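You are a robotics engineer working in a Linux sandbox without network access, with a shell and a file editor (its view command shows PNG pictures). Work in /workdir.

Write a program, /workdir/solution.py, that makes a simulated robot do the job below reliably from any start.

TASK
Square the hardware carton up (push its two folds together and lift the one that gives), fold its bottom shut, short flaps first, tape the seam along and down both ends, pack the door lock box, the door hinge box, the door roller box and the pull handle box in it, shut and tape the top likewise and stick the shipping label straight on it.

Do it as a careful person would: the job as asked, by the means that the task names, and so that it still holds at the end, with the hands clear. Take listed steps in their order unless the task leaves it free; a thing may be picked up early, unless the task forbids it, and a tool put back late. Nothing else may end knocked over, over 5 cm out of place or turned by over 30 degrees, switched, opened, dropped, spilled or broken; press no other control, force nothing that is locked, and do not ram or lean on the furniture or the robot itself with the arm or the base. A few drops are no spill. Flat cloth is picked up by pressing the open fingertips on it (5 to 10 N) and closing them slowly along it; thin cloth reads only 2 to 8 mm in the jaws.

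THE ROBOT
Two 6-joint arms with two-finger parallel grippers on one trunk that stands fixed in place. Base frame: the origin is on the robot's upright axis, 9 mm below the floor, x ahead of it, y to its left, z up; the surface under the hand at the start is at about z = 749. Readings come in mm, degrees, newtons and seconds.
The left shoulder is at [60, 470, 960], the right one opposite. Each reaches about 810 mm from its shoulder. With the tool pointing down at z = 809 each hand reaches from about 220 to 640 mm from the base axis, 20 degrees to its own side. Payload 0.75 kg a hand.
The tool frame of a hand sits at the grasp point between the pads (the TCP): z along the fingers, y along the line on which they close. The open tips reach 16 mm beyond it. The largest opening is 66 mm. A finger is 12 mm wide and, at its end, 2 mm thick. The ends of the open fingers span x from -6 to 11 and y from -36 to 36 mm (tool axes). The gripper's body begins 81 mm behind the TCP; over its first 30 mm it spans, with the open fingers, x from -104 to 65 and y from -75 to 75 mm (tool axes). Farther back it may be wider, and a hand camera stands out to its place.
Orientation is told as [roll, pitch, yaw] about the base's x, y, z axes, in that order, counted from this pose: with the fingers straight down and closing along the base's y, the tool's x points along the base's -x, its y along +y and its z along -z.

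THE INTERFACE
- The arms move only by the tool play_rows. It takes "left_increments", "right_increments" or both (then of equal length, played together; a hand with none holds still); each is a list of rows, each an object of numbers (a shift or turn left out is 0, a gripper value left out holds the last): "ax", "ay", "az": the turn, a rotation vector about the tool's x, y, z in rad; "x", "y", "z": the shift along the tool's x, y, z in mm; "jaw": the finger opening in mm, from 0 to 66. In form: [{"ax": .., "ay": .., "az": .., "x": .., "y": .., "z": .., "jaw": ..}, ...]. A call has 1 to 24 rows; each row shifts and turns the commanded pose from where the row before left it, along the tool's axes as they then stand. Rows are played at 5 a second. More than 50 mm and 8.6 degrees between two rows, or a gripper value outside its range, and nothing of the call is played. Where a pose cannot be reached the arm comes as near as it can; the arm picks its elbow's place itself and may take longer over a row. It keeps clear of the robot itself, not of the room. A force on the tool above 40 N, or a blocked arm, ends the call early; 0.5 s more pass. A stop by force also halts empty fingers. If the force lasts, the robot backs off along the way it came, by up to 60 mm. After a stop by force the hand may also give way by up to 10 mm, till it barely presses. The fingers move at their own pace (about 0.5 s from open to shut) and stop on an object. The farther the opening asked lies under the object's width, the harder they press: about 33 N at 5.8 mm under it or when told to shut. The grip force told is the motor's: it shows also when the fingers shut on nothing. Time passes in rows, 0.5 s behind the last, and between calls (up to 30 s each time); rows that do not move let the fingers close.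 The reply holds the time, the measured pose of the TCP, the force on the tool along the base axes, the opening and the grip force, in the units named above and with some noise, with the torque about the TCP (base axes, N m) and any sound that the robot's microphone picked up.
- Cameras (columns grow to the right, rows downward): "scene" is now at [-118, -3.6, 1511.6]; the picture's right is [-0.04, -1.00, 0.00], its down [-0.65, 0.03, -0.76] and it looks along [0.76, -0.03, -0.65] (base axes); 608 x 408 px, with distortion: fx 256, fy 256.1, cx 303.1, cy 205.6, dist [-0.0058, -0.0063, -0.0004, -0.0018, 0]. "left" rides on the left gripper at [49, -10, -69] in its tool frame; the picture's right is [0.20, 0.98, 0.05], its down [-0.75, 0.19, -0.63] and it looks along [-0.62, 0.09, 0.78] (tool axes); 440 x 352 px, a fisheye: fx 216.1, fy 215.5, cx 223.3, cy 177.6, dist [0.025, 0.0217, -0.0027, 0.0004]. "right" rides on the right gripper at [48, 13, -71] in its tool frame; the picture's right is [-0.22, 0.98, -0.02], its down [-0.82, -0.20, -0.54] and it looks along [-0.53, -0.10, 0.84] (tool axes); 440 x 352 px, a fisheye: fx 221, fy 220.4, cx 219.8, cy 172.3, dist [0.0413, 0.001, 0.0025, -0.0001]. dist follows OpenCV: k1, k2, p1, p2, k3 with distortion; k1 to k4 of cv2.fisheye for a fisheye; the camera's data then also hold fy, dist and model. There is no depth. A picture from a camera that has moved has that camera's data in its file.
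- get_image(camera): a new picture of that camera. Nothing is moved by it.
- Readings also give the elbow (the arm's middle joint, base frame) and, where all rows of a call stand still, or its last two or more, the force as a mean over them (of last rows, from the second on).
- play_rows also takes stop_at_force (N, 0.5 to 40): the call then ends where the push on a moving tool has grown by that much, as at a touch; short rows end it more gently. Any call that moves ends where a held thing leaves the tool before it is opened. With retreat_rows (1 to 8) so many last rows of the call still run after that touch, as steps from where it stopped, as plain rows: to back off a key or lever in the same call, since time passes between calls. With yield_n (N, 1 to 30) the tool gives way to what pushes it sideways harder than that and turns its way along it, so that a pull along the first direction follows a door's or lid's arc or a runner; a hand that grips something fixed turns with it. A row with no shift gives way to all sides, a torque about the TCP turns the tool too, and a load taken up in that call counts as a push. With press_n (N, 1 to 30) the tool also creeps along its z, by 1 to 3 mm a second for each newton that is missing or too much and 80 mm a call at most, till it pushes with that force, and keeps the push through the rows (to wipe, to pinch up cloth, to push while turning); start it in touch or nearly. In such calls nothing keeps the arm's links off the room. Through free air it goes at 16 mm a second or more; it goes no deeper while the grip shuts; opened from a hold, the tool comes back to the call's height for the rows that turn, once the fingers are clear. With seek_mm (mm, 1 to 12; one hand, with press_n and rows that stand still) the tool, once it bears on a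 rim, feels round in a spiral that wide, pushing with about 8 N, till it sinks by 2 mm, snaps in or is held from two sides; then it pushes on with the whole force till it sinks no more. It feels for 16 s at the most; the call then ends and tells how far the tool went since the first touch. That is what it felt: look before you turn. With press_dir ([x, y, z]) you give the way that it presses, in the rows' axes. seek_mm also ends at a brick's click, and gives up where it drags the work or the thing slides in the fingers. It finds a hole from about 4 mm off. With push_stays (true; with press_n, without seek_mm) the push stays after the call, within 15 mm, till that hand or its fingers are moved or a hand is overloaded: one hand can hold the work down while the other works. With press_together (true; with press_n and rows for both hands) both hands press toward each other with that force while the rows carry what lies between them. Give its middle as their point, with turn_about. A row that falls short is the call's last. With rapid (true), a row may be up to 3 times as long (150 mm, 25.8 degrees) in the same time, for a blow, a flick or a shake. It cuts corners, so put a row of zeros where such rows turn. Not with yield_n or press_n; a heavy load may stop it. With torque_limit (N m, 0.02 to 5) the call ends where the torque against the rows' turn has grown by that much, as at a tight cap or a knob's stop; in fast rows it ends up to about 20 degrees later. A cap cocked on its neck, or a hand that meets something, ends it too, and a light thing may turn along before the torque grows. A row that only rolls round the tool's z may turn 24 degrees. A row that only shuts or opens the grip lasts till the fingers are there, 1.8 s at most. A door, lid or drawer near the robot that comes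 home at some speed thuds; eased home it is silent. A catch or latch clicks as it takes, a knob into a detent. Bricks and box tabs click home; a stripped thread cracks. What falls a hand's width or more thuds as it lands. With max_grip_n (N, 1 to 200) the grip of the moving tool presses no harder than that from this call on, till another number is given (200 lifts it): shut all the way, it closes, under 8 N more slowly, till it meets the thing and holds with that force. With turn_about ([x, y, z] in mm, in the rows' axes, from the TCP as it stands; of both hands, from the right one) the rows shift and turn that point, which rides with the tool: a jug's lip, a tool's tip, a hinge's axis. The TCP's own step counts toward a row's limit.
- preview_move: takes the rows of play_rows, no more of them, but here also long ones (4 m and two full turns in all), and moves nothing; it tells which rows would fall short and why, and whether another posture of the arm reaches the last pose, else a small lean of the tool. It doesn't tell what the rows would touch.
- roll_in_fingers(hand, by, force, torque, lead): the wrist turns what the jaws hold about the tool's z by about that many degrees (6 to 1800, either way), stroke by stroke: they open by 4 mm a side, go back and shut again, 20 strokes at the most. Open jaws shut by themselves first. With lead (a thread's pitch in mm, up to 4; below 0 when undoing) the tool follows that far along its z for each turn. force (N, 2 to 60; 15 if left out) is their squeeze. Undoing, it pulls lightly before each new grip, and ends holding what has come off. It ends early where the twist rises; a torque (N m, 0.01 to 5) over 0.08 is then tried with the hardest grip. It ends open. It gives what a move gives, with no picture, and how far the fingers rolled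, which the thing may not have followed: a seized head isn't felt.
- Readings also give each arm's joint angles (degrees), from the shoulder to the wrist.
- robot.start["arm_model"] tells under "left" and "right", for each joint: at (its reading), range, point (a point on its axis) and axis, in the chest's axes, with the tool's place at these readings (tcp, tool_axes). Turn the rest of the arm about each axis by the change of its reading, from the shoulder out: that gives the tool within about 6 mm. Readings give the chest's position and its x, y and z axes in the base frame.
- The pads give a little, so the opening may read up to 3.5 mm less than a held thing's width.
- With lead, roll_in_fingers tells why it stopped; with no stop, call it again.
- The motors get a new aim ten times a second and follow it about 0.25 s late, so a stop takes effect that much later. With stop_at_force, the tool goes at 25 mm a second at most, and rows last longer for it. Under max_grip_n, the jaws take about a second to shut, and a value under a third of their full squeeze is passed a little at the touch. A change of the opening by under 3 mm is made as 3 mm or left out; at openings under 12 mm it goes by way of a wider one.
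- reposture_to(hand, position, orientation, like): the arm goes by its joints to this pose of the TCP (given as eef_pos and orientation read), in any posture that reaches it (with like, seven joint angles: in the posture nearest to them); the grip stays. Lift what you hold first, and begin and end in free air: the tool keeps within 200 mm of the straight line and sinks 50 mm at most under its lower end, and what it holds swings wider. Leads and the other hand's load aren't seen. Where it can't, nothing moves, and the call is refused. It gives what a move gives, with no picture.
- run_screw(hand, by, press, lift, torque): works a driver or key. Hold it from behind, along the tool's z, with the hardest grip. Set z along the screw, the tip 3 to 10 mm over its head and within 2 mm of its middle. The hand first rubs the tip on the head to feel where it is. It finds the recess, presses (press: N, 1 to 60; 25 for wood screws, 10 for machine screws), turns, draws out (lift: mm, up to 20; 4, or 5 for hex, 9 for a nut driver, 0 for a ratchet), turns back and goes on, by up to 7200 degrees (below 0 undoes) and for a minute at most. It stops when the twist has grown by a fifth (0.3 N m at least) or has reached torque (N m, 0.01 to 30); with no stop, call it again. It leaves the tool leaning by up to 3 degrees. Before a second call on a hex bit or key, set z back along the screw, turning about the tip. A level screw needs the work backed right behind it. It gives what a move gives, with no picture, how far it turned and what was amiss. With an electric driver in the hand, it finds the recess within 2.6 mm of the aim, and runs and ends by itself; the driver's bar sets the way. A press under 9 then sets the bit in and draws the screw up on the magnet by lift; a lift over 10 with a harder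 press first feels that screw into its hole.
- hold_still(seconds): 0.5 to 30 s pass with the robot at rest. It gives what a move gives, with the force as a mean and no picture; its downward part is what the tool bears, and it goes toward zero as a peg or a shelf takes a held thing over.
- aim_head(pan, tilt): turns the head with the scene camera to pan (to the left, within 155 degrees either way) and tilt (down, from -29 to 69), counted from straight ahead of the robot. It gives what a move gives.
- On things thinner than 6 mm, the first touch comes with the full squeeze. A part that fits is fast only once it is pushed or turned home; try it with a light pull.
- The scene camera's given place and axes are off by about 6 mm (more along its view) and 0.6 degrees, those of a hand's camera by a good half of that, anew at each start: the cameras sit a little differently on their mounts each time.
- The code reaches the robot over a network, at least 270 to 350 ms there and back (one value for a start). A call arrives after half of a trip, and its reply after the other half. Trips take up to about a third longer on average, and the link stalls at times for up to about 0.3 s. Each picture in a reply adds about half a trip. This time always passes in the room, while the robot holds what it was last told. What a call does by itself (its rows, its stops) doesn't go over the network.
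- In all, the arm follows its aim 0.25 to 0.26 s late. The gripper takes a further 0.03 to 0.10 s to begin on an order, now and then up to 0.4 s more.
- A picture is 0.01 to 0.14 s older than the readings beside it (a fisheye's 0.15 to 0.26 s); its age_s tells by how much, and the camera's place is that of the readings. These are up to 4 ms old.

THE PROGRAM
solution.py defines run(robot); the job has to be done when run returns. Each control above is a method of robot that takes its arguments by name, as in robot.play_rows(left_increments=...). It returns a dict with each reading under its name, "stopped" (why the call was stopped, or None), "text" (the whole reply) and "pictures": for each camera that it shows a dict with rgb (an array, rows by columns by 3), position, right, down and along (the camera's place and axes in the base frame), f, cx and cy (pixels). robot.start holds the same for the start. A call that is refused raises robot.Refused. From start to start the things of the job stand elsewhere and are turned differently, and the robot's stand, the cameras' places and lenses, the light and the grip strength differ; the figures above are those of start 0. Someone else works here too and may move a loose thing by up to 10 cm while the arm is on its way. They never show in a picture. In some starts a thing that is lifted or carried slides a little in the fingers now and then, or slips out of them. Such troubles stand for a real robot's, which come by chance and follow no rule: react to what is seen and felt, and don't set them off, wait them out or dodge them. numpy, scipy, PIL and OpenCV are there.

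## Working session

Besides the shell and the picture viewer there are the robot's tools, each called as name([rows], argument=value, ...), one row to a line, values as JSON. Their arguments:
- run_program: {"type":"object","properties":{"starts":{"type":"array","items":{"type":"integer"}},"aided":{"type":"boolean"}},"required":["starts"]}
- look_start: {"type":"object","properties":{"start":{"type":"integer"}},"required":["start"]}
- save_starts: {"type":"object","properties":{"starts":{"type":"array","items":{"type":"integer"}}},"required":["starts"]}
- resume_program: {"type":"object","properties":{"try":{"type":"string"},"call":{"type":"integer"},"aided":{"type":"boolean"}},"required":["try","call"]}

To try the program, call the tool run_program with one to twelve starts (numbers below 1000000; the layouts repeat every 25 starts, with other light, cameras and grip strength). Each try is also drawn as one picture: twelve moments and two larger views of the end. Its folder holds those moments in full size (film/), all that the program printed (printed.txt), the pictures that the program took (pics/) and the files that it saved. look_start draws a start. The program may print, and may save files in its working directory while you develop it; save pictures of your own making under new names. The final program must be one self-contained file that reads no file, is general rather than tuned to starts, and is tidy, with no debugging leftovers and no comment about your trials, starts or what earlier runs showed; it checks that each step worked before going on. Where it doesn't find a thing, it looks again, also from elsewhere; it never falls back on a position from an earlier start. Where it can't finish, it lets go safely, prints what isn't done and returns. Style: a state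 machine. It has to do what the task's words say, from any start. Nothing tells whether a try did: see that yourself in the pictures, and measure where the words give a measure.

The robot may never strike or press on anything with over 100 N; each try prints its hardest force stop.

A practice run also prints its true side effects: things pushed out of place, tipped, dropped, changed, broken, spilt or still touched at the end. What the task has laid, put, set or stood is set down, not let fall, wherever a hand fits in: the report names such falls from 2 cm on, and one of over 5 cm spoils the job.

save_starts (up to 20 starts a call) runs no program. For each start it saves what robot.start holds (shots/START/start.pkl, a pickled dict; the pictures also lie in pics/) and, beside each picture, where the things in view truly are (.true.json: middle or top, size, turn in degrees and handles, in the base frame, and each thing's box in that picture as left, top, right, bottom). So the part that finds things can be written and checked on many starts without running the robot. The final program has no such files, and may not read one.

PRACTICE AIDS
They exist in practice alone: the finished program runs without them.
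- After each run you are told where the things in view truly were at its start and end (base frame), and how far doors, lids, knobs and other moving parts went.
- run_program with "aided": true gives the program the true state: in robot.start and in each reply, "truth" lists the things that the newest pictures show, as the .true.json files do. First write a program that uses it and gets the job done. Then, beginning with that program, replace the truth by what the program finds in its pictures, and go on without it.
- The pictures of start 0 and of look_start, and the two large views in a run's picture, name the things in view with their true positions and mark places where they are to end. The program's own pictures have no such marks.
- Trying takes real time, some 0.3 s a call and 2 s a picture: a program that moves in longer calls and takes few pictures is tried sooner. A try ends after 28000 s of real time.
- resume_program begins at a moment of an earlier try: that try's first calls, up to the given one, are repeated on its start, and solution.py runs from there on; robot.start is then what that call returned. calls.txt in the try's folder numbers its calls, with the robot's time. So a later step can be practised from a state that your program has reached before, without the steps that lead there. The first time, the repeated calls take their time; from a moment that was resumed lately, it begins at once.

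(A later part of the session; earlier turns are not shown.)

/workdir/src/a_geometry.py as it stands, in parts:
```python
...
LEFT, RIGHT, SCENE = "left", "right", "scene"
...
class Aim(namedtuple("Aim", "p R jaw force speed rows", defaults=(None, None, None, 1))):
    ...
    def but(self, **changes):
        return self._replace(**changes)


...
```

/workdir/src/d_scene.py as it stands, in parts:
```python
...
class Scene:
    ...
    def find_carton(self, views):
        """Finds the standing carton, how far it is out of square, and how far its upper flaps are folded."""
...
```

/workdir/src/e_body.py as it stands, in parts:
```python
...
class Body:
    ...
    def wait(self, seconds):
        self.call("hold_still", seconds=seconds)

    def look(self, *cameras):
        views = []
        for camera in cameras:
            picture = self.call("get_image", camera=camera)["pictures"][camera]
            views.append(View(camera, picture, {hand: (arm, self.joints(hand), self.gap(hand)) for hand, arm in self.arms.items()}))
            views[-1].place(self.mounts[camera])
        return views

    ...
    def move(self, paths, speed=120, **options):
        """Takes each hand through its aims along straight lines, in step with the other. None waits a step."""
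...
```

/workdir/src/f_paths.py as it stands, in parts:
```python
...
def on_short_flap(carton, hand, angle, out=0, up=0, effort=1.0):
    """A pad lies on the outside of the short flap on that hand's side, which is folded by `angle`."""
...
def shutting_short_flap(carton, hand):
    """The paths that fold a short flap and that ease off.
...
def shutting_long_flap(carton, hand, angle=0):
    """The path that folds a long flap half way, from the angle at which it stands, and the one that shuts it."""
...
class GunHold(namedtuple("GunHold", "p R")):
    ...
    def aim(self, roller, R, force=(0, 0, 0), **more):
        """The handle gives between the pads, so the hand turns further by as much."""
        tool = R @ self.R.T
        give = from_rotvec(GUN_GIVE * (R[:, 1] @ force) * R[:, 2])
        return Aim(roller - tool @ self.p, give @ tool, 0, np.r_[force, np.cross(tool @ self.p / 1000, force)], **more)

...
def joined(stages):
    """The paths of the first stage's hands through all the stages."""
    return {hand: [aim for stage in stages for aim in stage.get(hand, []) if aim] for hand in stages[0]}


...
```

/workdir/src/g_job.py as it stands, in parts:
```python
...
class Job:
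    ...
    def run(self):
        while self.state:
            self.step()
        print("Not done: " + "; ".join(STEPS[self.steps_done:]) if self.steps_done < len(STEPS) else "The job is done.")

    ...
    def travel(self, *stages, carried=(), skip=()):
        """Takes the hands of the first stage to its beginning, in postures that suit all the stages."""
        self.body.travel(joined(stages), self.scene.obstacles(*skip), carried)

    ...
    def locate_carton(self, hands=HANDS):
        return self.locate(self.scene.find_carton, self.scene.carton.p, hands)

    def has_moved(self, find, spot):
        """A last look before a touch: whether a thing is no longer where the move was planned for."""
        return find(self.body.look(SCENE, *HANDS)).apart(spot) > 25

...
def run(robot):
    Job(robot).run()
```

```bash
cd /workdir && cat src/d_scene.py
```

```text
# ------------------------------------------------------------------------------------------------------ things

LENGTH, WIDTH, FLAP, CARD = 213.6, 153.6, 76.0, 3.6     # between the middles of the carton's walls
SHORT_HINGE, LONG_HINGE = 47.0, 50.5                    # from the middle of the walls to the flaps' creases
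SHUT_END, OPEN_END = LONG_HINGE + CARD / 2, LONG_HINGE + FLAP
FLAT_HEIGHT = 9.0
PANEL = np.array(list(itertools.product((0, 1), (0, 1), (-0.5, 0.5))))
BOXES = {"door hinge box": ("yellow", vec(86, 50, 30)), "door lock box": ("blue", vec(112, 52, 36)),
         "door roller box": ("green", vec(74, 46, 38)), "pull handle box": ("red", vec(104, 42, 28))}
# The boxes go in in this order, in two stacks: how far off the seam, and on which box.
STACKS = {"door hinge box": (-36, None), "door lock box": (36, None),
          "pull handle box": (36, "door lock box"), "door roller box": (-36, "door hinge box")}
STACK_X, BOX_WEIGHT = -30, 3.5
# The gun's frame sits in its roller: x toward the nose, y toward the blade, z along the roller.
ROLLER_RADIUS, GUN_THICKNESS, GUN_WEIGHT = 12.5, 58.0, 4.3
GUN_MIDDLE, GUN_GRIP, GUN_MASS_CENTRE = vec(-141, 50, 0), vec(-185, 33, -13), vec(-116, 50, 0)
LABEL_LENGTH, LABEL_WIDTH, LABEL_PINCH, FEEDER_HEIGHT = 114.0, 76.0, 12.0, 75.5
LABEL_SHAPE = cuboid(LABEL_LENGTH, LABEL_WIDTH, 0, 0)
GUN_SHAPE = prism(lattice((-290, -164), (22, 44)), -12, 12), prism(circle(-103.6, 58.7, 54.4, 32), -24, 24)
GUN_HEAD = prism([(13, -13), (13, 13), (-15, 62), (-65, 100), (-103, 115), (-160, 100), (-160, -13)], -29, 29)
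FLAT_SHAPE = cuboid(356, 252, 3, FLAT_HEIGHT)
LEAFLET_SHAPE = np.array([(x, y, z) for x in (-211, 211) for y, z in ((-90, 0), (54, 265))])


def carton_shape(skew, upper=(0, 0, 0, 0), lower=0):
    """Walls and flaps of the standing carton. The upper flaps: short left, long right, short right, long left."""
    corners = [x * LENGTH / 2 * level(0) + y * WIDTH / 2 * level(90 + skew) for x, y in ((-1, 1), (-1, -1), (1, -1), (1, 1))]
    parts = []
    for a, b, hinge, angle in zip(corners, corners[1:] + corners, (SHORT_HINGE, LONG_HINGE) * 2, upper):
        along = unit(b - a)
        inward = np.cross(UP, along)
        panels = [(-hinge * UP, 2 * hinge * UP, -1)]
        panels += [(end * hinge * UP, FLAP * (inward * sin(fold) + end * UP * cos(fold)), 2) for end, fold in ((1, angle), (-1, lower))]
        for root, span, inset in panels:
            sides = np.array([b - a - 2 * inset * along, span, CARD * unit(np.cross(along, span))])
            parts.append(a + inset * along + root + PANEL @ sides)
    return parts


def lying_shape(skew):
    height = WIDTH * cos(skew) + CARD
    return [part @ about_x(90).T + height / 2 * UP for part in carton_shape(skew)]


class Scene:
    """Where the things are."""

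    def __init__(self):
        self.bench = self.bench_outline = None
        self.boxes, self.bench_colours = {}, {}
        self.skew, self.flaps, self.upright = 0, [0] * 4, False
        self.agreement = 0              # of the last fit with the pictures, from 0 to 1
        self.flat = self.tube = self.carton = self.gun = self.label = self.leaflet = None

    def on_bench(self, spot, x=0, y=0):
        return Spot(vec(*spot.at(x, y, 0)[:2], self.bench), spot.yaw)

    def inside_edge(self, point):
        """How far a point lies within the bench's edge."""
        return cv2.pointPolygonTest(self.bench_outline, point[:2].tolist(), True)

    def fixtures(self):
        """What has to stay where it is."""
        return [Block(Spot(vec(0, 0, 0), 0), 384, 1400, 840), self.leaflet,
                Block(self.on_bench(self.label, 14), 146, 124, 77)]

    def gun_block(self):
        return Block(self.on_bench(self.gun, *GUN_MIDDLE[:2]), 310, 128, GUN_THICKNESS)

    def carton_block(self):
        if self.carton:
            rise = SHUT_END + FLAP * cos(min(90, *map(abs, self.flaps)))
            spread = -2 * FLAP * sin(min(0, *self.flaps[1::2]))
            return Block(self.on_bench(self.carton), LENGTH + 10, WIDTH + 10 + spread, self.carton.p[2] - self.bench + rise)
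        if self.tube:
            return Block(self.on_bench(self.tube), LENGTH + 30, 2 * OPEN_END, WIDTH + CARD)
        return flat_block(self.flat)

    def obstacles(self, *skip):
        things = {"bench": Block(Spot(vec(0, 0, 0), 0), 4000, 4000, self.bench), "gun": self.gun_block(),
                  "carton": self.carton_block(), **self.boxes}
        return self.fixtures() + [block for name, block in things.items() if name not in skip]

    # ---- finding

    def shares(self, view, points, colour):
        """How much the points look like a colour, and which of them are in sight."""
        rgb, known = view.sample(points)
        return likeness(rgb, colour, self.bench_colours[view.camera]) * known, known

    def colour_map(self, colour, height, views):
        """How much each cell of the grid, at a height above the bench, looks like a colour."""
        grid = GRID + (self.bench + height) * UP
        weights = [np.minimum(1, 400 / np.linalg.norm(grid - view.p, axis=-1)) ** 2 for view in views]
        seen, known = sum(weight * np.array(self.shares(view, grid, colour)) for view, weight in zip(views, weights))
        return (seen + 0.01) / (known + 0.05)

    def search(self, name, marks, views, near=None, leeway=180, avoid=()):
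        """The rough spot of a thing, and the views that show it best. Marks are (colour, height, points)."""
        free = math.prod(block.distance(GRID.reshape(-1, 3)).reshape(GRID.shape[:2]) >= 0 for block in avoid)
        maps = [free * self.colour_map(colour, height, views) for colour, height, _ in marks]
        cell, yaw, score = best_match(maps, [points for *_, points in marks], near or Spot(None, 0), leeway)
        DEBUG.append((name, round(float(score), 2)))
        if score < 0.3:
            raise Setback(f"the {name} is not to be seen")
        spot = Spot(GRID[cell] + self.bench * UP, yaw)
        shown = {view: math.prod(self.shares(view, spot.world(prism(points, height, height)), colour)[0].mean()
                                 for colour, height, points in marks) ** (1 / len(marks)) for view in views}
        good = [view for view in views if shown[view] > 0.4 * max(shown.values())]
        return spot, sorted(good, key=lambda view: norm(view.p - spot.p) / shown[view])[:7]

    def fit(self, shape, start, spread, views, colour=None):
        """Fits a shape to the pictures: to a given colour, or else to the colours that it has in each picture."""
        points = np.vstack(shape(*start))
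        centre = (points.min(0) + points.max(0)) / 2
        sightings = [Sighting(view, centre, 25 + np.linalg.norm(points - centre, axis=1).max()) for view in views]
        for _ in range(1 if colour else 2):
            for sighting in sightings:
                if colour:
                    sighting.weigh(likeness(sighting.rgb, colour, self.bench_colours[sighting.view.camera]))
                else:
                    sighting.learn_colours(shape(*start))
            start = fit_outline(shape, start, spread, sightings)
        cover, evidence = np.array([(sighting.cover(shape(*start)), sighting.evidence) for sighting in sightings]).swapaxes(0, 1)
        self.agreement = (cover * evidence > 0).sum() / (1 + (evidence > 0).sum() + (cover * evidence < 0).sum())
        return start

    def settle(self, shape, spot, views, colour=None, rise=0, more=(), spread=()):
        """Fits an upright shape. Returns its spot, which may be higher or lower by `rise`, and its other numbers."""
        points = np.vstack(shape(*more))
        middle = (points.min(0) + points.max(0)) / 2

        def placed(x, y, z, yaw, *numbers):
            return [Spot(vec(x, y, z), yaw).world(part - middle) for part in shape(*numbers)]

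        x, y, z, yaw, *numbers = self.fit(placed, (*spot.world(middle), spot.yaw, *more), (5, 5, rise, 3, *spread), views, colour)
        return Spot(Spot(vec(x, y, z), yaw).world(-middle), yaw), *numbers

    def survey(self, views):
        self.bench = self.bench or 745.0
        for camera in (*HANDS, SCENE):
            self.bench_colours[camera] = bench_colour([view for view in views if view.camera == camera], self.bench)
        for _ in range(2):
            self.bench = self.find_label(views, rise=5).p[2] - FEEDER_HEIGHT
        bare = cv2.erode((self.colour_map("bench", 0, views) > 0.6).astype(np.uint8), np.ones((5, 5)))
        _, areas = cv2.connectedComponents(bare)
        ahead = areas[(bare > 0) & (abs(GRID[..., 0] - 520) < 200) & (abs(GRID[..., 1]) < 430)]
        self.bench_outline = cv2.convexHull(GRID[np.isin(areas, ahead), :2].astype(np.float32))
        self.find_leaflet(views)
        self.find_flat(views)
        self.find_gun(views)
        for name in BOXES:
            self.find_box(name, views)

    def find_flat(self, views):
        marks = [("card", FLAT_HEIGHT, lattice(np.linspace(-172, 172, 9), np.linspace(-120, 120, 5)))]
        spot, views = self.search("carton", marks, views, Spot(None, -180), 90)
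        spot, = self.settle(lambda: [FLAT_SHAPE], spot, views, "card")
        # The slot between the flaps of the upper layer tells which way round it lies.
        lines = np.array([[(x, y, FLAT_HEIGHT) for y in (*range(-120, -55, 8), *range(60, 125, 8))] for x in range(-37, -22)])
        self.flat = max((Spot(spot.p, wrap(spot.yaw + turn + 90) - 90) for turn in (0, 180)), key=lambda way: sum(
            np.ptp(np.median(rgb[..., 0], axis=1)) for rgb, known in (view.sample(way.world(lines)) for view in views) if known.all()))
        return self.flat

    def find_tube(self, views):
        marks = [("card", height, lattice(shift + np.linspace(-100, 100, 4), (-120, 0, 120))) for shift, height in ((-15, 6), (15, 140))]
        spot, views = self.search("carton", marks, views, self.tube, 45)
        self.tube, self.skew = self.settle(lying_shape, spot, views, "card", more=[-8], spread=[5])
        return self.tube

    def find_carton(self, views):
        """Finds the standing carton, how far it is out of square, and how far its upper flaps are folded."""
        lower = 90 if self.upright else 0
        height = SHUT_END if self.upright else OPEN_END
        loose = not self.upright and max(self.flaps) < 60
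        walls = np.r_[lattice(np.linspace(-100, 100, 5), (-72, 72)), lattice((-102, 102), (-36, 0, 36))]
        walls = walls @ (level(0)[:2], level(90 + self.skew)[:2])
        marks = [("card", 4, walls), ("card", height + 44, walls), ("not card", 0, walls * (1.16, 1.24))]
        spot, views = self.search("carton", marks, views, self.carton, 45)
        self.carton, self.skew, *self.flaps = self.settle(
            lambda skew, *flaps: carton_shape(skew, flaps, lower), spot.raised(height), views, "card",
            more=[self.skew * loose, *np.minimum(self.flaps, 85)], spread=[3 * loose, 12, 12, 12, 12])
        return self.carton

    def tape_cover(self, views):
        """The share of the seam, and of the way down each end wall, that is more orange than the card beside it."""
        across, covers = (-52, -42, -8, 8, 42, 52), []
        faces = [(UP, [[(x, y, SHUT_END) for y in across] for x in range(-90, 91, 15)])]
        faces += [(end * self.carton.x, [[(end * LENGTH / 2, y, SHUT_END - drop) for y in across] for drop in range(12, 37, 4)])
                  for end in (-1, 1)]
        for normal, points in faces:
            points, taped = self.carton.world(points), np.zeros(len(points), bool)
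            for view in views:
                if unit(view.p - points[0, 2]) @ normal > 0.25:
                    rgb, known = view.sample(points)
                    orange = chroma(rgb) @ level(HUES["orange"][0])[:2]
                    taped |= known.all(1) & (orange[:, 2:4].min(1) - np.median(orange[:, [0, 1, 4, 5]], axis=1) > 0.15)
            covers.append(taped.mean())
        return covers

    def find_leaflet(self, views):
        marks = [("white", height, lattice(range(-200, 201, 25), [0.54 * height - 90])) for height in (8, 130, 250)]
        marks.append(("not white", 0, lattice(range(-200, 201, 25), [-102])))
        spot, views = self.search("leaflet", marks, views, Spot(None, -90), 60)
        spot, = self.settle(lambda: [LEAFLET_SHAPE], spot, views)
        self.leaflet = Block(spot, 424, 196, 267)

    def find_box(self, name, views, near=None):
        colour, size = BOXES[name]
        base = near.p[2] - self.bench if near else 0
        along = np.linspace(-0.4, 0.4, 7) * size[0]
        marks = [(colour, base + size[2], lattice(along, size[1] * vec(0.27, 0.38))),
                 ("white", base + size[2], lattice(along, size[1] * vec(-0.33, 0.02)))]
        spot, views = self.search(name, marks, views, near, avoid=[] if near else [self.gun_block(), self.carton_block(), self.leaflet])
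        known = self.boxes[name].length / size[0] if name in self.boxes else None
        spot, scale = self.settle(lambda scale: [scale * cuboid(*size[:2], 0, size[2])], spot.raised(base), views,
                                  more=[known or 1], spread=[0 if known else 0.04])
        self.boxes[name] = Block(spot, *(scale * size))
        return self.boxes[name]

    def find_gun(self, views, near=None):
        marks = [("red", 36, lattice(range(-280, -170, 12), [33])), ("orange", 52, circle(-105, 57, 47)), ("red", 52, circle(-105, 57, 24))]
        spot, views = self.search("tape gun", marks, views, near)
        self.gun, = self.settle(lambda: GUN_SHAPE, spot.raised(GUN_THICKNESS / 2), views)
        return self.gun

    def find_hold(self, views, tool, hold):
        """How the gun sits in the hand."""
        def shape(*slip):
            p, R = hold.slipped(*slip)
            return [tool.p + (p + part @ R.T) @ tool.R.T for part in GUN_SHAPE]

        return hold.slipped(*self.fit(shape, (0, 0, 0), (4, 1, 3), views))

    def find_label(self, views, rise=0):
        marks = [("white", FEEDER_HEIGHT, lattice(range(-50, 51, 20), range(-30, 31, 20))),
                 ("dark", FEEDER_HEIGHT - 8, lattice((66, 76), range(-50, 51, 20)))]
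        spot, views = self.search("label", marks, views, self.label)
        self.label, = self.settle(lambda: [LABEL_SHAPE], spot.raised(FEEDER_HEIGHT), views, rise=rise)
        return self.label

    def find_held_label(self, views, pinch):
        """Where the label's pinched point is, and where the label points as it hangs from the fingers."""
        def shape(droop):
            return [(LABEL_SHAPE + (LABEL_LENGTH / 2 - LABEL_PINCH, 0, 0)) @ about_y(droop).T]

        face = pinch.world(prism(lattice(range(30, 90, 10), range(-25, 26, 10)), 0, 0) @ about_y(32).T)
        if sorted(self.shares(view, face, "white")[0].mean() for view in views)[-2] < 0.15:
            raise Setback("the label is not between the fingers")
        return self.settle(shape, pinch, views, rise=2, more=[32], spread=[5])[0]

    def find_stuck_label(self, views, near):
        height = near.p[2] - self.bench
        marks = [("not card", height, lattice(range(-50, 51, 20), range(-30, 31, 20))), ("card", height, lattice((-70, 70), (-20, 0, 20)))]
        spot, views = self.search("label", marks, views, near, 45)
        return self.settle(lambda: [LABEL_SHAPE], spot.raised(height), views)[0]


def flat_block(flat):
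    return Block(flat, LENGTH + WIDTH, 2 * OPEN_END, FLAT_HEIGHT)
```

```bash
cd /workdir && sed -n 278,308p src/g_job.py; cat src/b_arm.py | sed -n 1,170p; ./lg 095_start5 '== true_up' 200 | head -40; ls dev
```

```text
            return "plan_squaring"
        turn = wrap(goal.yaw - flat.yaw)
        if norm(goal.p - flat.p) < 12 and abs(turn) < 4:
            return "square"
        part = 35 / max(35, abs(turn))
        stop = Spot(flat.p + (goal.p - flat.p) * part, flat.yaw + turn * part)
        paths = {hand: self.easiest(hand, (sliding(flat, stop, pitch)[hand] for pitch in (58, 68, 78, 48))) for hand in HANDS}
        self.travel(paths)
        if self.has_moved(scene.find_flat, flat):
            return "plan_squaring"
        self.body.move(paths)
        scene.flat = stop
        return "slide_flat"

    def square(self):
        body, scene, flat = self.body, self.scene, self.scene.flat
        take, bend, leave = squaring(flat, self.overbend)
        self.travel(take, bend, leave)
        if not scene.tube and self.has_moved(scene.find_flat, flat):
            return "plan_squaring"
        scene.flat, scene.tube = flat, scene.on_bench(flat, -WIDTH / 2)
        body.move(take, 80)
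        body.move(bend)
        body.wait(8)
        body.move(leave)
        return "stand_up"

    def stand_up(self):
        body, scene = self.body, self.scene
        tube, goal = self.locate(scene.find_tube, scene.tube.at(0, 0, WIDTH / 2)), self.work_place.raised(OPEN_END)
        if scene.skew < -20:

# -------------------------------------------------------------------------------------------------------- arms

ELBOW = vec(59.55, 0, 300)
FOREARM, WRIST_TO_TCP, TIP = 300.0, 199.75, 16.0
JOINT_LOW = vec(-175, -104, 24, -175, -105, -175)
JOINT_HIGH = vec(175, 70, 170, 175, 126, 175)
STIFFNESS = np.radians([43, 265, 227, 78, 37, 10.4])    # N m per degree
SAG = vec(0, 0.1, 0.11, 0.45, 0.22, 0)                  # degrees per N m of the arm's own weight
LAG = vec(0.24, 0.58, 0.5, 0.18, 0.15, 0.32)            # degrees by which friction holds a joint back
OPEN = 66


class Setback(Exception):
    """A step did not go as planned."""


def hand_points(pose, jaw=OPEN):
    """Points on the outside of the fingers, the gripper's rail, its cameras and the wrist."""
    fingers = [(x * wide, y * (jaw / 2 + thick), z) for x in (-1, 1) for y in (-1, 1)
               for wide, thick, z in ((6, 2, 16), (14, 15, -20), (24, 29, -55))]
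    rail = itertools.product((-20, 20), (-75, -38, 0, 38, 75), (-81, -103))
    housing = itertools.product((-104, -65), (-22, 22), (-102, -140))
    rest = [(65, -22, -80), (65, 22, -80), (30, 0, -140), (30, 0, -200), (-30, 0, -200), (0, 35, -200), (0, -35, -200)]
    return pose[0] + np.array([*fingers, *rail, *housing, *rest]) @ pose[1].T


def swept(aims, carried=()):
    """Points that the hand passes through, with those that it carries (given in the tool frame)."""
    return np.vstack([np.r_[hand_points(aim, aim.jaw), aim.p + np.reshape(carried, (-1, 3)) @ aim.R.T] for aim in aims])


def tip_at(point, R, jaw=0, force=None, **more):
    """The aim that puts the middle of the fingertips at a point."""
    return Aim(point - TIP * R[:, 2], R, jaw, force, **more)


def pad_at(point, R, facing, jaw, force=None, **more):
    """The aim that puts the tip of the pad which looks along `facing` at a point."""
    return tip_at(point + np.sign(R[:, 1] @ facing) * jaw / 2 * R[:, 1], R, jaw, force, **more)


class Arm:
    """One arm: its kinematics, the errors of its joint readings, and what it was last told."""

    def __init__(self, name):
        self.name = name
        self.side = 1 if name == LEFT else -1
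        self.shoulder = vec(60, 470 * self.side, 960)
        self.signs = vec(-self.side, 1, 1, -self.side, 1, -self.side)
        self.offsets, self.shift = np.zeros(6), np.zeros(3)
        self.load = None                # weight of the held thing and its centre in the tool frame
        self.jaw = OPEN
        self.q = self.sent = self.wrench = self.trend = None

    def links(self, q):
        waist = about_z(q[0])
        upper = waist @ about_y(q[1])
        fore = upper @ about_y(q[2])
        rolled = fore @ about_z(q[3])
        bent = rolled @ about_y(q[4])
        elbow = self.shoulder + upper @ ELBOW
        return waist, upper, fore, rolled, bent, bent @ about_z(q[5]), elbow, elbow + FOREARM * fore[:, 2]

    def forward(self, q):
        *_, tool, _, wrist = self.links(q)
        return wrist + WRIST_TO_TCP * tool[:, 2], tool

    def inverse(self, p, R):
        wrist = p - WRIST_TO_TCP * R[:, 2] - self.shoulder
        upper, crook = norm(ELBOW), atan2(ELBOW[0], ELBOW[2])
        cos_bend = (wrist @ wrist - upper ** 2 - FOREARM ** 2) / (2 * upper * FOREARM)
        if abs(cos_bend) > 0.998:
            return []
        bend = math.degrees(math.acos(cos_bend))
        lean = atan2(norm(wrist[:2]), wrist[2]) - atan2(FOREARM * sin(bend), upper + FOREARM * cos_bend)
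        arm = vec(heading_of(wrist), lean - crook, bend + crook)
        M = (about_z(arm[0]) @ about_y(lean + bend)).T @ R
        roll, pitch, twist = heading_of(M[:, 2]), atan2(norm(M[:2, 2]), M[2, 2]), atan2(M[2, 1], -M[2, 0])
        return [wrap(vec(*arm, roll, pitch, twist)), wrap(vec(*arm, roll + 180, -pitch, twist + 180))]

    @staticmethod
    def nearest(postures, near):
        return min((near + wrap(q - near) for q in postures), key=lambda q: abs(q - near).sum(), default=None)

    def set_offsets(self, offsets):
        """The readings are trimmed so that the joints' errors leave the tool in place at the arm's home pose."""
        home = self.shoulder + (340, 0, -60)
        self.offsets = offsets
        self.shift = home - self.forward(self.inverse(home, TOOL_DOWN)[0] + offsets)[0]

    def pose(self, q):
        """Where the tool truly is at these joint readings."""
        p, R = self.forward(q + self.offsets)
        return Aim(p + self.shift, R)

    def spheres(self, q, jaw):
        """Centres and radii of spheres that cover the arm and its hand."""
        pose, (*_, elbow, wrist) = self.pose(q), self.links(q + self.offsets)
        hand = [(0, side * (jaw / 2 + out), z, radius) for side in (-1, 1) for out, z, radius in
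                ((1, 12, 8), (3, 3, 10), (6, -9, 13), (9, -23, 17), (14, -40, 23), (17, -62, 28))]
        hand += [(0, y, -92, 26) for y in (-60, -30, 30, 60)] + [(x, 0, -120, 36) for x in (-85, -45, 0)]
        hand = np.array(hand + [(55, 0, -92, 24), (0, 0, -160, 42)])
        links = np.r_[np.linspace(self.shoulder, elbow, 10), np.linspace(elbow, wrist, 10)]
        return np.r_[pose.p + hand[:, :3] @ pose.R.T, links], np.r_[hand[:, 3], [50] * len(links)]

    def postures(self, pose):
        return [q - self.offsets for q in self.inverse(pose[0] - self.shift, pose[1])]

    def ease(self, aims, q):
        """The least distance, in degrees, from joint limits and from a straight wrist along a path begun at q."""
        least = math.inf
        for a, b in zip([aims[0], *aims], aims):
            count = 1 + int(max(norm(a.p - b.p) / 50, norm(a.R - b.R) / 0.3))
            for i in range(count):
                q = self.nearest(self.postures(b if i + 1 == count else blend(a, b, (i + 1) / count)), q)
                if q is None:
                    return -99.0
                least = min(least, (q - JOINT_LOW).min(), (JOINT_HIGH - q).min(), abs(q[4]) - 6)
        return least

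    def best_ease(self, aims):
        return max((self.ease(aims, q) for q in self.postures(aims[0])), default=-99.0)

    def line(self, q, aim, count):
        """So many postures that take the tool straight from q to the aim."""
        start, way = self.pose(q), [q]
        for i in range(count):
            way.append(self.nearest(self.postures(blend(start, aim, (i + 1) / count)), way[-1]))
            if way[-1] is None or abs(way[-1]).max() > 195:
                raise Setback(f"the {self.name} hand cannot reach {np.round(aim.p)}")
        return way[1:]

    def rows_needed(self, q, aim, speed):
        start = self.pose(q)
        return math.ceil(max(aim.rows, 5 * norm(aim.p - start.p) / (aim.speed or speed), norm(to_rotvec(start.R.T @ aim.R)) / 7.2,
                             4 * abs(np.diff([q, *self.line(q, aim, 4)], axis=0)).max() / 12) - 0.01)

    def statics(self, q):
        """The tool's Jacobian (per m and radian), and the torques of the arm's own weight."""
        waist, upper, fore, rolled, bent, tool, elbow, wrist = self.links(q)
        axes = np.array([UP, waist[:, 1], waist[:, 1], fore[:, 2], rolled[:, 1], tool[:, 2]])
        pivots = np.array([self.shoulder, self.shoulder, elbow, wrist, wrist, wrist])
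        masses = ((0.799, self.shoulder + upper @ (20.7, 0, 226.5)), (0.793, elbow + fore @ (0, 0, 105.7)),
                  (0.322, elbow + rolled @ (0, 6.8, 251.3)), (0.415, wrist + bent @ (-10.6, 0, 46.7)),
                  (0.846, wrist + tool @ (-18.2, 0, 110)))
        torques = np.zeros(6)
        for joints, (mass, centre) in enumerate(masses, 2):
            lever = (centre - pivots[:joints]) / 1000
            torques[:joints] += 9.81 * mass * (axes[:joints, 1] * lever[:, 0] - axes[:joints, 0] * lever[:, 1])
        return np.r_[np.cross(axes, (wrist + WRIST_TO_TCP * tool[:, 2] - pivots) / 1000).T, axes.T], torques

    def row_to(self, q, wrench, jaw):
        """The next row. It aims beyond q by as much as the soft joints give to weight, friction and the wrench."""
        self.trend = np.clip(self.trend + (q - self.q) * 4, -1, 1)
        self.q, self.wrench = q, wrench
        if self.load:
            weight, centre = self.load
            wrench = wrench + weight * np.r_[UP, np.cross(self.pose(q).R @ centre / 1000, UP)]
        jacobian, torques = self.statics(q + self.offsets)
        p, R = self.forward(q - SAG * torques + LAG * self.trend + jacobian.T @ wrench / STIFFNESS)
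        sent_p, sent_R = self.sent
        shift, turn = sent_R.T @ (p - sent_p), to_rotvec(sent_R.T @ R)
        shift, turn = shift / max(1, norm(shift) / 49.5), turn / max(1, norm(turn) / 8.5)
        self.sent = sent_p + sent_R @ shift, sent_R @ from_rotvec(turn)
        row = dict(zip(("x", "y", "z", "ax", "ay", "az"), np.r_[shift, np.radians(turn)].tolist()))
        if jaw is not None:
            self.jaw = row["jaw"] = float(jaw)
        return row

--- 095_start5
 == true_up @97 t=182
 #98 |l 269,138,1054 |r 268,-150,1054 (slr53) {carton 2,-3 1° s-3 3,2,3,2}
 == fold_short_flaps @101 t=184
 #102 |l 268,140,1054 |r 267,-147,1055 (slr56) {carton 2,-3 1° s-4 3,2,4,2}
 #106 |l 361,87,1033 f-8,10,-5
 #107 |r 461,-63,1027 e3,-3,-1 (slr59) {carton 1,-2 1° s-3 1,2,4,1}
 #111 |l 363,87,973 g2.3 C 359,2,877 y-31 w88
 #112 |l 373,104,969 e11,17,-4 g2.9 |r 444,-32,965 e19,-7,65 g8.3 STOP stopped in row 23 (right hand): the force on the tool passed its limit at 40 N (the readings are from after th C 353,41,874 y-2
 >> Setback in fold_short_flaps: stopped in row 23 (right hand): the force on the tool passed its limit at 40 N (the readings are from after the stop); the commanded pose is now the measured one
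 #113 |l 373,102,970 C 332,34,886 y-17 w78 up-6,-57,1 rb=-15 bt=7 rt=-2
 #114 |l 367,103,1016 e1,-3,8 C 332,35,886 y-17 w78 up-6,-57,1 rb=-15 bt=7 rt=-2
 #115 |l 361,107,1097 e-1,0,9 f-7,10,-7 C 332,35,886 y-17 w78 up-5,-57,1 rb=-15 bt=7 rt=-2
 #116 |l 327,150,1122 e-1,-1,7 f8,-9,7
 #118 |r 439,-25,966 e-3,4,0 C 331,36,876 y-17 w78 rb=-15 bt=7 ft=-2 rt=-2
 #119 |r 444,-43,1004 e-2,4,3 C 331,36,876 y-17 w78 rb=-15 ft=-2 rt=-2
 #120 |r 446,-57,1085 e-4,3,7 f-10,-10,-5
 #121 |r 405,-89,1112 e-2,3,3 f14,11,8 C 331,36,876 y-17 w78 rb=-15 bt=7 rt=-2
 == fold_short_flaps @122 t=219
 #123 |l 268,143,1054 |r 267,-145,1055 C 331,37,876 y-17 w78 rb=-15 bt=7 (slr62) {carton 2,-5 0° s-12 0,2,-10,0}
 #127 |l 322,114,1033
 >> Setback in fold_short_flaps: the right hand cannot work at [ 449. -9. 1039.]
 #128 |l 323,113,1033
 #129 |l 316,116,1071 C 331,36,876 y-17 w78 rb=-15 bt=7 ft=-2
 #130 |l 312,117,1150 f-7,11,-9 C 331,37,876 y-17 w78 rb=-15 ft=-2
 #131 |l 282,164,1170 f5,-8,9
 #133 |r 267,-146,1054
 #134 |r 253,-164,1088
 #135 |r 243,-180,1162 C 331,37,876 y-17 w78 rb=-15 bt=7
 #136 |r 221,-214,1179
 == fold_short_flaps @137 t=239
 #138 |l 243,177,1056 |r 252,-117,1052 C 331,37,876 y-17 w78 rb=-15 ft=-2 (slr65) {carton 1,-5 1° s-12 0,2,-11,0}
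 #142 |l 321,113,1033 C 331,37,876 y-17 w78 rb=-15 bt=7
 >> Setback in fold_short_flaps: the right hand cannot work at [ 448. -9. 1039.]
 #143 |l 323,113,1032
 #144 |l 317,116,1071 C 331,36,876 y-17 w78 rb=-15 bt=7 ft=-2
 #145 |l 311,118,1150 f-6,11,-9 C 331,37,876 y-17 w78 rb=-15 ft=-2
 #146 |l 281,162,1170
 #148 |r 251,-117,1050
 #149 |r 240,-137,1086
an1.py
cal0.py
camlib.py
col.py
dl.py
dr.py
dry.py
e1.py
e2.py
e3.py
e4.py
e5.py
e6.py
fitk.py
fitk2.py
fitk3.py
fitk4.py
fitk5.py
kin.py
last.sh
lay.py
lib0.py
lib1.py
lib2.py
mk.sh
mont.py
off.py
orth.py
p1.py
p2.py
plan1.py
q.py
see1.py
see2.py
see3.py
st1.py
st2.py
t1.py
t2.py
t3.py
truepose.py
truth.py
why.py
wp.py
x.py
```

```bash
cd /workdir && cat > dev/x.py <<'E'
def extra(self):
    body, scene = self.body, self.scene
    carton = self.locate_carton(); hand=RIGHT
    fold, ease = shutting_short_flap(carton, hand)
    self.travel({hand: fold})
    for i,a in enumerate(fold[:9]):
        body.move({hand:[a]},50)
        if i in (1,2,3,4,5,6): body.look(LEFT,RIGHT)
E
./mk resume=095_start5:101 extra=x; ls runs | tail -3
```

```text
094_start12
095_start0
095_start5
```

resume_program(try="095_start5", call=101, aided=true)

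```text
start 5: the program ran to its end; ended at 208 s after 26 calls; force stops 0; side effects: hp carton left top is still touched; hp carton right bottom is still touched; picture: runs/096_start5/film.png
truly, at the start (base frame, mm): door lock box middle [633.0, 101.0, 768.0], turned -165.0 degrees; hardware carton inside top [397.0, 149.0, 828.0], turned -115.0 degrees; door hinge box middle [649.0, 233.0, 765.0], turned -65.0 degrees; door roller box middle [395.0, 355.0, 769.0], turned 97.0 degrees; pull handle box middle [326.0, 415.0, 764.0], turned 83.0 degrees; shipping label middle [549.0, -227.0, 825.0], turned -107.0 degrees; hardware carton back wall middle [373.0, -6.0, 761.0], turned to 178.0 degrees (shut 90.0, open 0.0); hardware carton back top flap middle [454.0, -43.0, 761.0], turned to 0.0 degrees (shut 90.0, open 0.0); hardware carton back bottom flap middle [293.0, 32.0, 761.0], turned to 0.0 degrees (shut 90.0, open 0.0); hardware carton left bottom flap middle [373.0, 193.0, 758.0], turned to 0.0 degrees (shut 90.0, open 0.0); hardware carton front bottom flap middle [357.0, 168.0, 752.0], turned to 0.0 degrees (shut 90.0, open 0.0); hardware carton left wall middle [450.0, 157.0, 758.0], turned to 2.0 degrees (shut 90.0, open 0.0); hardware carton front top flap middle [517.0, 92.0, 752.0], turned to 0.0 degrees (shut 90.0, open 0.0); hardware carton left top flap middle [527.0, 121.0, 758.0], turned to 0.0 degrees (shut 90.0, open 0.0); label feeder middle [574.0, -235.0, 787.0], turned -107.0 degrees; red tape gun middle [476.0, -419.0, 779.0], turned -27.0 degrees
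truly, at the end (base frame, mm): hardware carton middle [282.0, -44.0, 892.0], turned -30.0 degrees; door lock box middle [508.0, 467.0, 768.0], turned -178.0 degrees; hardware carton inside top [327.0, 20.0, 934.0], turned -30.0 degrees; door hinge box middle [506.0, 357.0, 765.0], turned 0.0 degrees; door roller box middle [395.0, 355.0, 769.0], turned 97.0 degrees; pull handle box middle [326.0, 415.0, 764.0], turned 83.0 degrees; shipping label middle [549.0, -227.0, 825.0], turned -107.0 degrees; hardware carton right bottom flap middle [427.0, -36.0, 954.0], turned to -16.2 degrees (shut 90.0, open 0.0); hardware carton right wall middle [404.0, -26.0, 874.0], turned to 96.0 degrees (shut 90.0, open 0.0); hardware carton left bottom flap middle [235.0, 73.0, 993.0], turned to 0.3 degrees (shut 90.0, open 0.0); hardware carton front bottom flap middle [295.0, -50.0, 979.0], turned to 0.0 degrees (shut 90.0, open 0.0); hardware carton back bottom flap middle [357.0, 91.0, 979.0], turned to 0.3 degrees (shut 90.0, open 0.0); hardware carton right top flap middle [391.0, -20.0, 790.0], turned to -0.0 degrees (shut 90.0, open 0.0); hardware carton back wall middle [344.0, 97.0, 892.0], turned to 84.0 degrees (shut 90.0, open 0.0); hardware carton left wall middle [221.0, 79.0, 909.0], turned to 96.0 degrees (shut 90.0, open 0.0); hardware carton front top flap middle [269.0, -37.0, 804.0], turned to 1.2 degrees (shut 90.0, open 0.0)
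truly, parts that move: hardware carton back wall turns from 90 (shut) to 0 (open) degrees: 178 at the start, 45 to 178 on the way, 84 at the end; hardware carton back top flap turns from 90 (shut) to 0 (open) degrees: 0 at the start, 0 to 0 on the way, 0 at the end; hardware carton back bottom flap turns from 90 (shut) to 0 (open) degrees: 0 at the start, -0.7 to 0.6 on the way, 0.3 at the end; hardware carton left bottom flap turns from 90 (shut) to 0 (open) degrees: 0 at the start, 0 to 0.3 on the way, 0.3 at the end; hardware carton front bottom flap turns from 90 (shut) to 0 (open) degrees: 0 at the start, 0 to 0 on the way, 0 at the end; hardware carton left wall turns from 90 (shut) to 0 (open) degrees: 2 at the start, 2 to 135 on the way, 96 at the end; hardware carton front top flap turns from 90 (shut) to 0 (open) degrees: 0 at the start, 0 to 1.2 on the way, 1.2 at the end; hardware carton left top flap turns from 90 (shut) to 0 (open) degrees: 0 at the start, 0 to 0 on the way, 0 at the end
```

```bash
cd /workdir && ./lg 096 '#' 200; ./sv 096 3,5,7,9,11,13 3
```

```text
--- 096_start5
 #102 |l 268,140,1054 |r 267,-147,1055 C 357,0,876 y-32 w88 (slr0) {carton 3,-3 1° s-4 3,2,4,2}
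 #106 |r 459,-62,1030
 #107 |r 459,-62,1028
 #108 |r 449,-53,981 f12,7,0 (lr3)
 #111 |r 433,-44,981 e0,0,-3 f13,8,0 (lr5)
 #114 |r 404,-24,984 e-19,13,0 f-11,-9,-2 C 329,17,876 y-30 w87 (lr7)
 #117 |r 395,-16,979 e-20,13,-1 f-12,-11,-3 C 318,23,876 y-30 w87 (lr9)
 #120 |r 390,-10,968 e-20,13,-3 f-12,-15,-3 C 310,27,876 y-30 w86 (lr11)
 #123 |r 394,-12,950 e-18,11,-7 f13,12,2 C 306,31,876 y-29 w89 (lr13)
 #126 |r 405,-17,936 e-12,7,-4 f9,10,4 C 302,32,883 y-30 w97 up-4,-57,0 rb=-16
 #127 |r 421,-25,932 e2,-2,6 f12,9,10 g2.6 C 313,27,892 y-30 w96 up-9,-56,-1 rb=-16
 == end t=208 cpu=1
```

View /workdir/v/a.png

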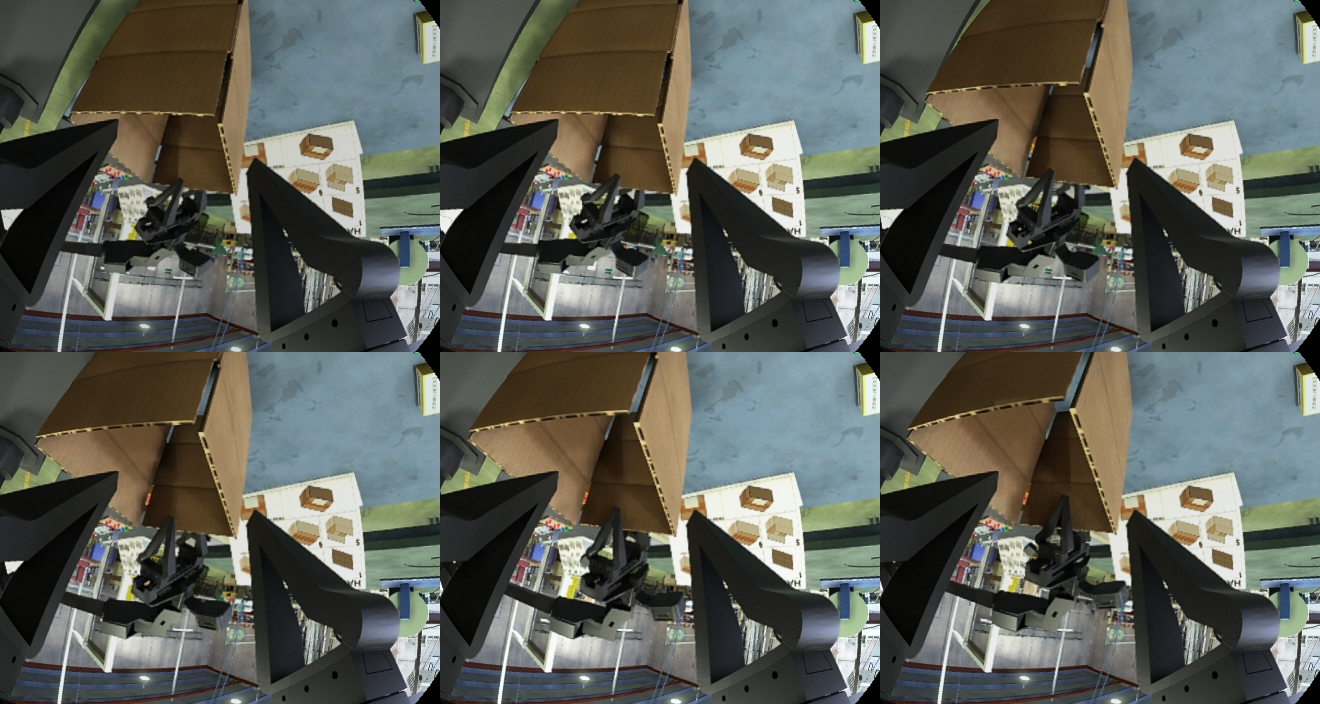

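```bash
cd /workdir && ./ed f <<'E'
def shutting_short_flap(carton, hand):
...
def facing(
=>
def shutting_short_flap(carton, hand):
    """The paths that fold a short flap and that ease off, while the other hand backs the wall opposite.

    The left hand stays on its flap. The right one bends its flap so far that it stays down by itself.
    """
    other = OTHER[hand]
    on_flap = functools.partial(on_short_flap, carton, hand)
    above, beside, backing = (on_short_flap(carton, other, 0, out, up) for out, up in ((30, 45), (14, -54), (0, -54)))
    fold, ease = [*map(on_flap, range(0, 91, 15))], [on_flap(95, effort=0.3)]
    if hand == LEFT:
        fold += [on_flap(100)]
    else:
        fold += [on_flap(105), on_flap(120), on_flap(124, effort=1.5)]
        ease = [on_flap(110, effort=0.5), *ease, on_flap(70, 0, 15, 0), on_flap(0, 0, 60, 0)]
    inward = SIDES[other] * carton.x
    return ({hand: [on_flap(0, 30, 45), on_flap(0, 18).but(speed=100), *fold],
             other: [above, beside.but(speed=100), *(backing.but(force=max(0, -aim.force @ inward) * inward) for aim in fold)]},
            {hand: ease, other: [beside, above]})


def facing(
====
SIDES = {LEFT: 1, RIGHT: -1}
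=>
SIDES = {LEFT: 1, RIGHT: -1}
====
        work += [{hand: sum(shutting(carton, hand), []) for hand in HANDS} for shutting in (shutting_short_flap, shutting_long_flap)]
=>
        work += [joined(shutting_short_flap(carton, hand)) for hand in HANDS]
        work += [{hand: sum(shutting_long_flap(carton, hand), []) for hand in HANDS}]
E
./ed a <<'E'
HANDS = (LEFT, RIGHT)
=>
HANDS, OTHER = (LEFT, RIGHT), {LEFT: RIGHT, RIGHT: LEFT}
E
./ed e <<'E'
self.arms[HANDS[hand == LEFT]]
=>
self.arms[OTHER[hand]]
E
./ed g <<'E'
        if not self.packed:
            return "fold_long_flaps" if all(
...
    def begin_long_flap(
=>
        for hand in (RIGHT, LEFT):
            fold, ease = shutting_short_flap(carton, hand)
            self.travel(fold, ease)
            if self.has_moved(scene.find_carton, carton):
                return "fold_short_flaps"
            body.move(fold, 50)
            body.wait(8 if hand == RIGHT else 1)
            body.move(ease, 80)
            scene.flaps[1 - SIDES[hand]] = 85
        return "fold_long_flaps"

    def begin_long_flap(
E
cat > dev/x.py <<'E'
def extra(self):
    body, scene = self.body, self.scene
    carton = self.locate_carton()
    for hand in (RIGHT,LEFT):
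        fold, ease = shutting_short_flap(carton, hand)
        self.travel(fold, ease)
        carton=scene.find_carton(body.look(SCENE,*HANDS))
        fold, ease = shutting_short_flap(carton, hand)
        for i,j in ((0,3),(3,4),(4,5),(5,7),(7,9),(9,20)):
            body.move({h:fold[h][i:j] for h in HANDS},50)
        body.wait(8 if hand == RIGHT else 1)
        body.move(ease, 80)
        scene.flaps[1 - SIDES[hand]] = 85
    self.state='fold_long_flaps'; self.run()
E
./mk resume=095_start5:101 extra=x until=turn_over; cat dev/dl.py | head -70
```

```text
"""dry run of whole layouts"""
exec(open('/workdir/dev/off.py').read())
L=layouts(); import builtins
def scene_of(k):
    for r in sorted(glob.glob('/workdir/runs/*'))[::-1]:
        r=os.path.basename(r)
        if int(r[:3])>=56 and int(r.split('start')[1])%25==k and '== calib' in open(f'/workdir/runs/{r}/log.txt').read():
            f=f'/tmp/sc_{r}.pkl'
            if not os.path.exists(f): os.system(f'''python3 -c "exec(open('/workdir/dev/off.py').read()); s=Scene(); s.survey([v for v in shots('{r}') if v.meta['state']=='calibrate']); pickle.dump(s,open('{f}','wb'))"''')
            return pickle.load(open(f,'rb'))
    T=L[k]; s=Scene(); s.bench=T['door lock box']['foot_top_z'][0]
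    blk=lambda t:Block(Spot(vec(*t['centre'][:2],s.bench),t['yaw']),*t['size'])
    s.boxes={n:blk(T[n]) for n in BOXES if n in T}
    for i,n in enumerate(BOXES): s.boxes.setdefault(n,Block(Spot(vec(350+60*i,480,s.bench),90),*BOXES[n][1]))
    s.leaflet=blk(T['leaflet']) if 'leaflet' in T else Block(Spot(vec(800,0,s.bench),-90),424,196,267)
    t=T.get('red tape gun',L[5]['red tape gun']); s.gun=Spot(Spot(vec(*t['centre'][:2],s.bench+29),t['yaw']).world(-GUN_MIDDLE),t['yaw'])
    t=T['shipping label']; s.label=Spot(vec(*t['centre']),t['yaw']+90)
    t=T['hardware carton']; f=Spot(vec(*t['centre'][:2],s.bench),t['yaw']); s.flat=Spot(f.at(WIDTH/2,0,0),f.yaw)
    s.bench_outline=np.float32([[230,-600],[230,560],[900,560],[900,-600]]); return s
for k in map(int,sys.argv[1].split(',')):
    j=Job.__new__(Job); B=state('056_start5')[0].body; _B=Body; Body_=Body; Body=lambda r:B; j.__init__(None); Body=Body_; j.scene=scene_of(k); fake(j,len(sys.argv)>2); j.state='plan_work_place'
    Scene.tape_cover=lambda s,v:[1]; Scene.find_held_label=lambda s,v,p:p.turned(3); Scene.find_stuck_label=lambda s,v,n:n; Body.tip=lambda s,h:s.aim(h).p+TIP*s.aim(h).R[:,2]
    Job.withdraw=lambda s,h:0; Job.check_box_grip=lambda s:0; msgs=[]; print=lambda *a:msgs.append(' '.join(map(str,a))) if len(sys.argv)<3 else builtins.print(*a); t0=time.time(); j.run(); print=builtins.print
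    print(k,I(j.work_place.p[:2]),j.work_place.yaw,f"park{j.visits['make_room']-1} pack{j.visits['pack']-1}",j.label_grip and tuple(j.label_grip),{s:w for s,w in j.worst.items() if w[0]<3 or w[1]>20 or w[2]<(5 if s!='take_label' else -20)},[m for m in dict.fromkeys(msgs) if 'degrees off' not in m and 'is done' not in m],f"{time.time()-t0:.0f}s",flush=True)
```

resume_program(try="095_start5", call=101, aided=true)

```text
start 5: the program ran to its end; ended at 362 s after 80 calls; force stops 0; side effects: none; picture: runs/097_start5/film.png
truly, at the start (base frame, mm): door lock box middle [633.0, 101.0, 768.0], turned -165.0 degrees; hardware carton inside top [397.0, 149.0, 828.0], turned -115.0 degrees; door hinge box middle [649.0, 233.0, 765.0], turned -65.0 degrees; door roller box middle [395.0, 355.0, 769.0], turned 97.0 degrees; pull handle box middle [326.0, 415.0, 764.0], turned 83.0 degrees; shipping label middle [549.0, -227.0, 825.0], turned -107.0 degrees; hardware carton back wall middle [373.0, -6.0, 761.0], turned to 178.0 degrees (shut 90.0, open 0.0); hardware carton back top flap middle [454.0, -43.0, 761.0], turned to 0.0 degrees (shut 90.0, open 0.0); hardware carton back bottom flap middle [293.0, 32.0, 761.0], turned to 0.0 degrees (shut 90.0, open 0.0); hardware carton left bottom flap middle [373.0, 193.0, 758.0], turned to 0.0 degrees (shut 90.0, open 0.0); hardware carton front bottom flap middle [357.0, 168.0, 752.0], turned to 0.0 degrees (shut 90.0, open 0.0); hardware carton left wall middle [450.0, 157.0, 758.0], turned to 2.0 degrees (shut 90.0, open 0.0); hardware carton front top flap middle [517.0, 92.0, 752.0], turned to 0.0 degrees (shut 90.0, open 0.0); hardware carton left top flap middle [527.0, 121.0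, 758.0], turned to 0.0 degrees (shut 90.0, open 0.0); label feeder middle [574.0, -235.0, 787.0], turned -107.0 degrees; red tape gun middle [476.0, -419.0, 779.0], turned -27.0 degrees
truly, at the end (base frame, mm): hardware carton middle [326.0, -67.0, 876.0], turned -29.0 degrees; door lock box middle [508.0, 467.0, 768.0], turned -178.0 degrees; hardware carton inside top [363.0, 0.0, 921.0], turned -29.0 degrees; door hinge box middle [506.0, 357.0, 765.0], turned 0.0 degrees; door roller box middle [395.0, 355.0, 769.0], turned 97.0 degrees; pull handle box middle [326.0, 415.0, 764.0], turned 83.0 degrees; shipping label middle [549.0, -227.0, 825.0], turned -107.0 degrees; hardware carton right bottom flap middle [427.0, -34.0, 923.0], turned to 90.0 degrees (shut 90.0, open 0.0); hardware carton left bottom flap middle [305.0, 30.0, 923.0], turned to 90.0 degrees (shut 90.0, open 0.0); hardware carton left wall middle [273.0, 50.0, 876.0], turned to 87.4 degrees (shut 90.0, open 0.0); hardware carton right wall middle [459.0, -54.0, 876.0], turned to 87.4 degrees (shut 90.0, open 0.0); hardware carton front bottom flap middle [344.0, -34.0, 927.0], turned to 90.3 degrees (shut 90.0, open 0.0); hardware carton back bottom flap middle [388.0, 30.0, 927.0], turned to 90.3 degrees (shut 90.0, open 0.0); label feeder middle [574.0, -235.0, 787.0], turned -107.0 degrees; hardware carton left top flap middle [273.0, 50.0, 792.0], turned to -0.0 degrees (shut 90.0, open 0.0); hardware carton right top flap middle [459.0, -54.0, 792.0], turned to 0.0 degrees (shut 90.0, open 0.0)
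truly, parts that move: hardware carton back wall turns from 90 (shut) to 0 (open) degrees: 178 at the start, 88.7 to 178 on the way, 92.6 at the end; hardware carton back top flap turns from 90 (shut) to 0 (open) degrees: 0 at the start, -4.2 to 5.2 on the way, -1 at the end; hardware carton back bottom flap turns from 90 (shut) to 0 (open) degrees: 0 at the start, -0.9 to 90.3 on the way, 90.3 at the end; hardware carton left bottom flap turns from 90 (shut) to 0 (open) degrees: 0 at the start, -10.7 to 104.2 on the way, 90 at the end; hardware carton front bottom flap turns from 90 (shut) to 0 (open) degrees: 0 at the start, 0 to 90.3 on the way, 90.3 at the end; hardware carton left wall turns from 90 (shut) to 0 (open) degrees: 2 at the start, 2 to 91.3 on the way, 87.4 at the end; hardware carton front top flap turns from 90 (shut) to 0 (open) degrees: 0 at the start, -1.4 to 4.1 on the way, 4.1 at the end; hardware carton left top flap turns from 90 (shut) to 0 (open) degrees: 0 at the start, 0 to 0 on the way, -0 at the end
```

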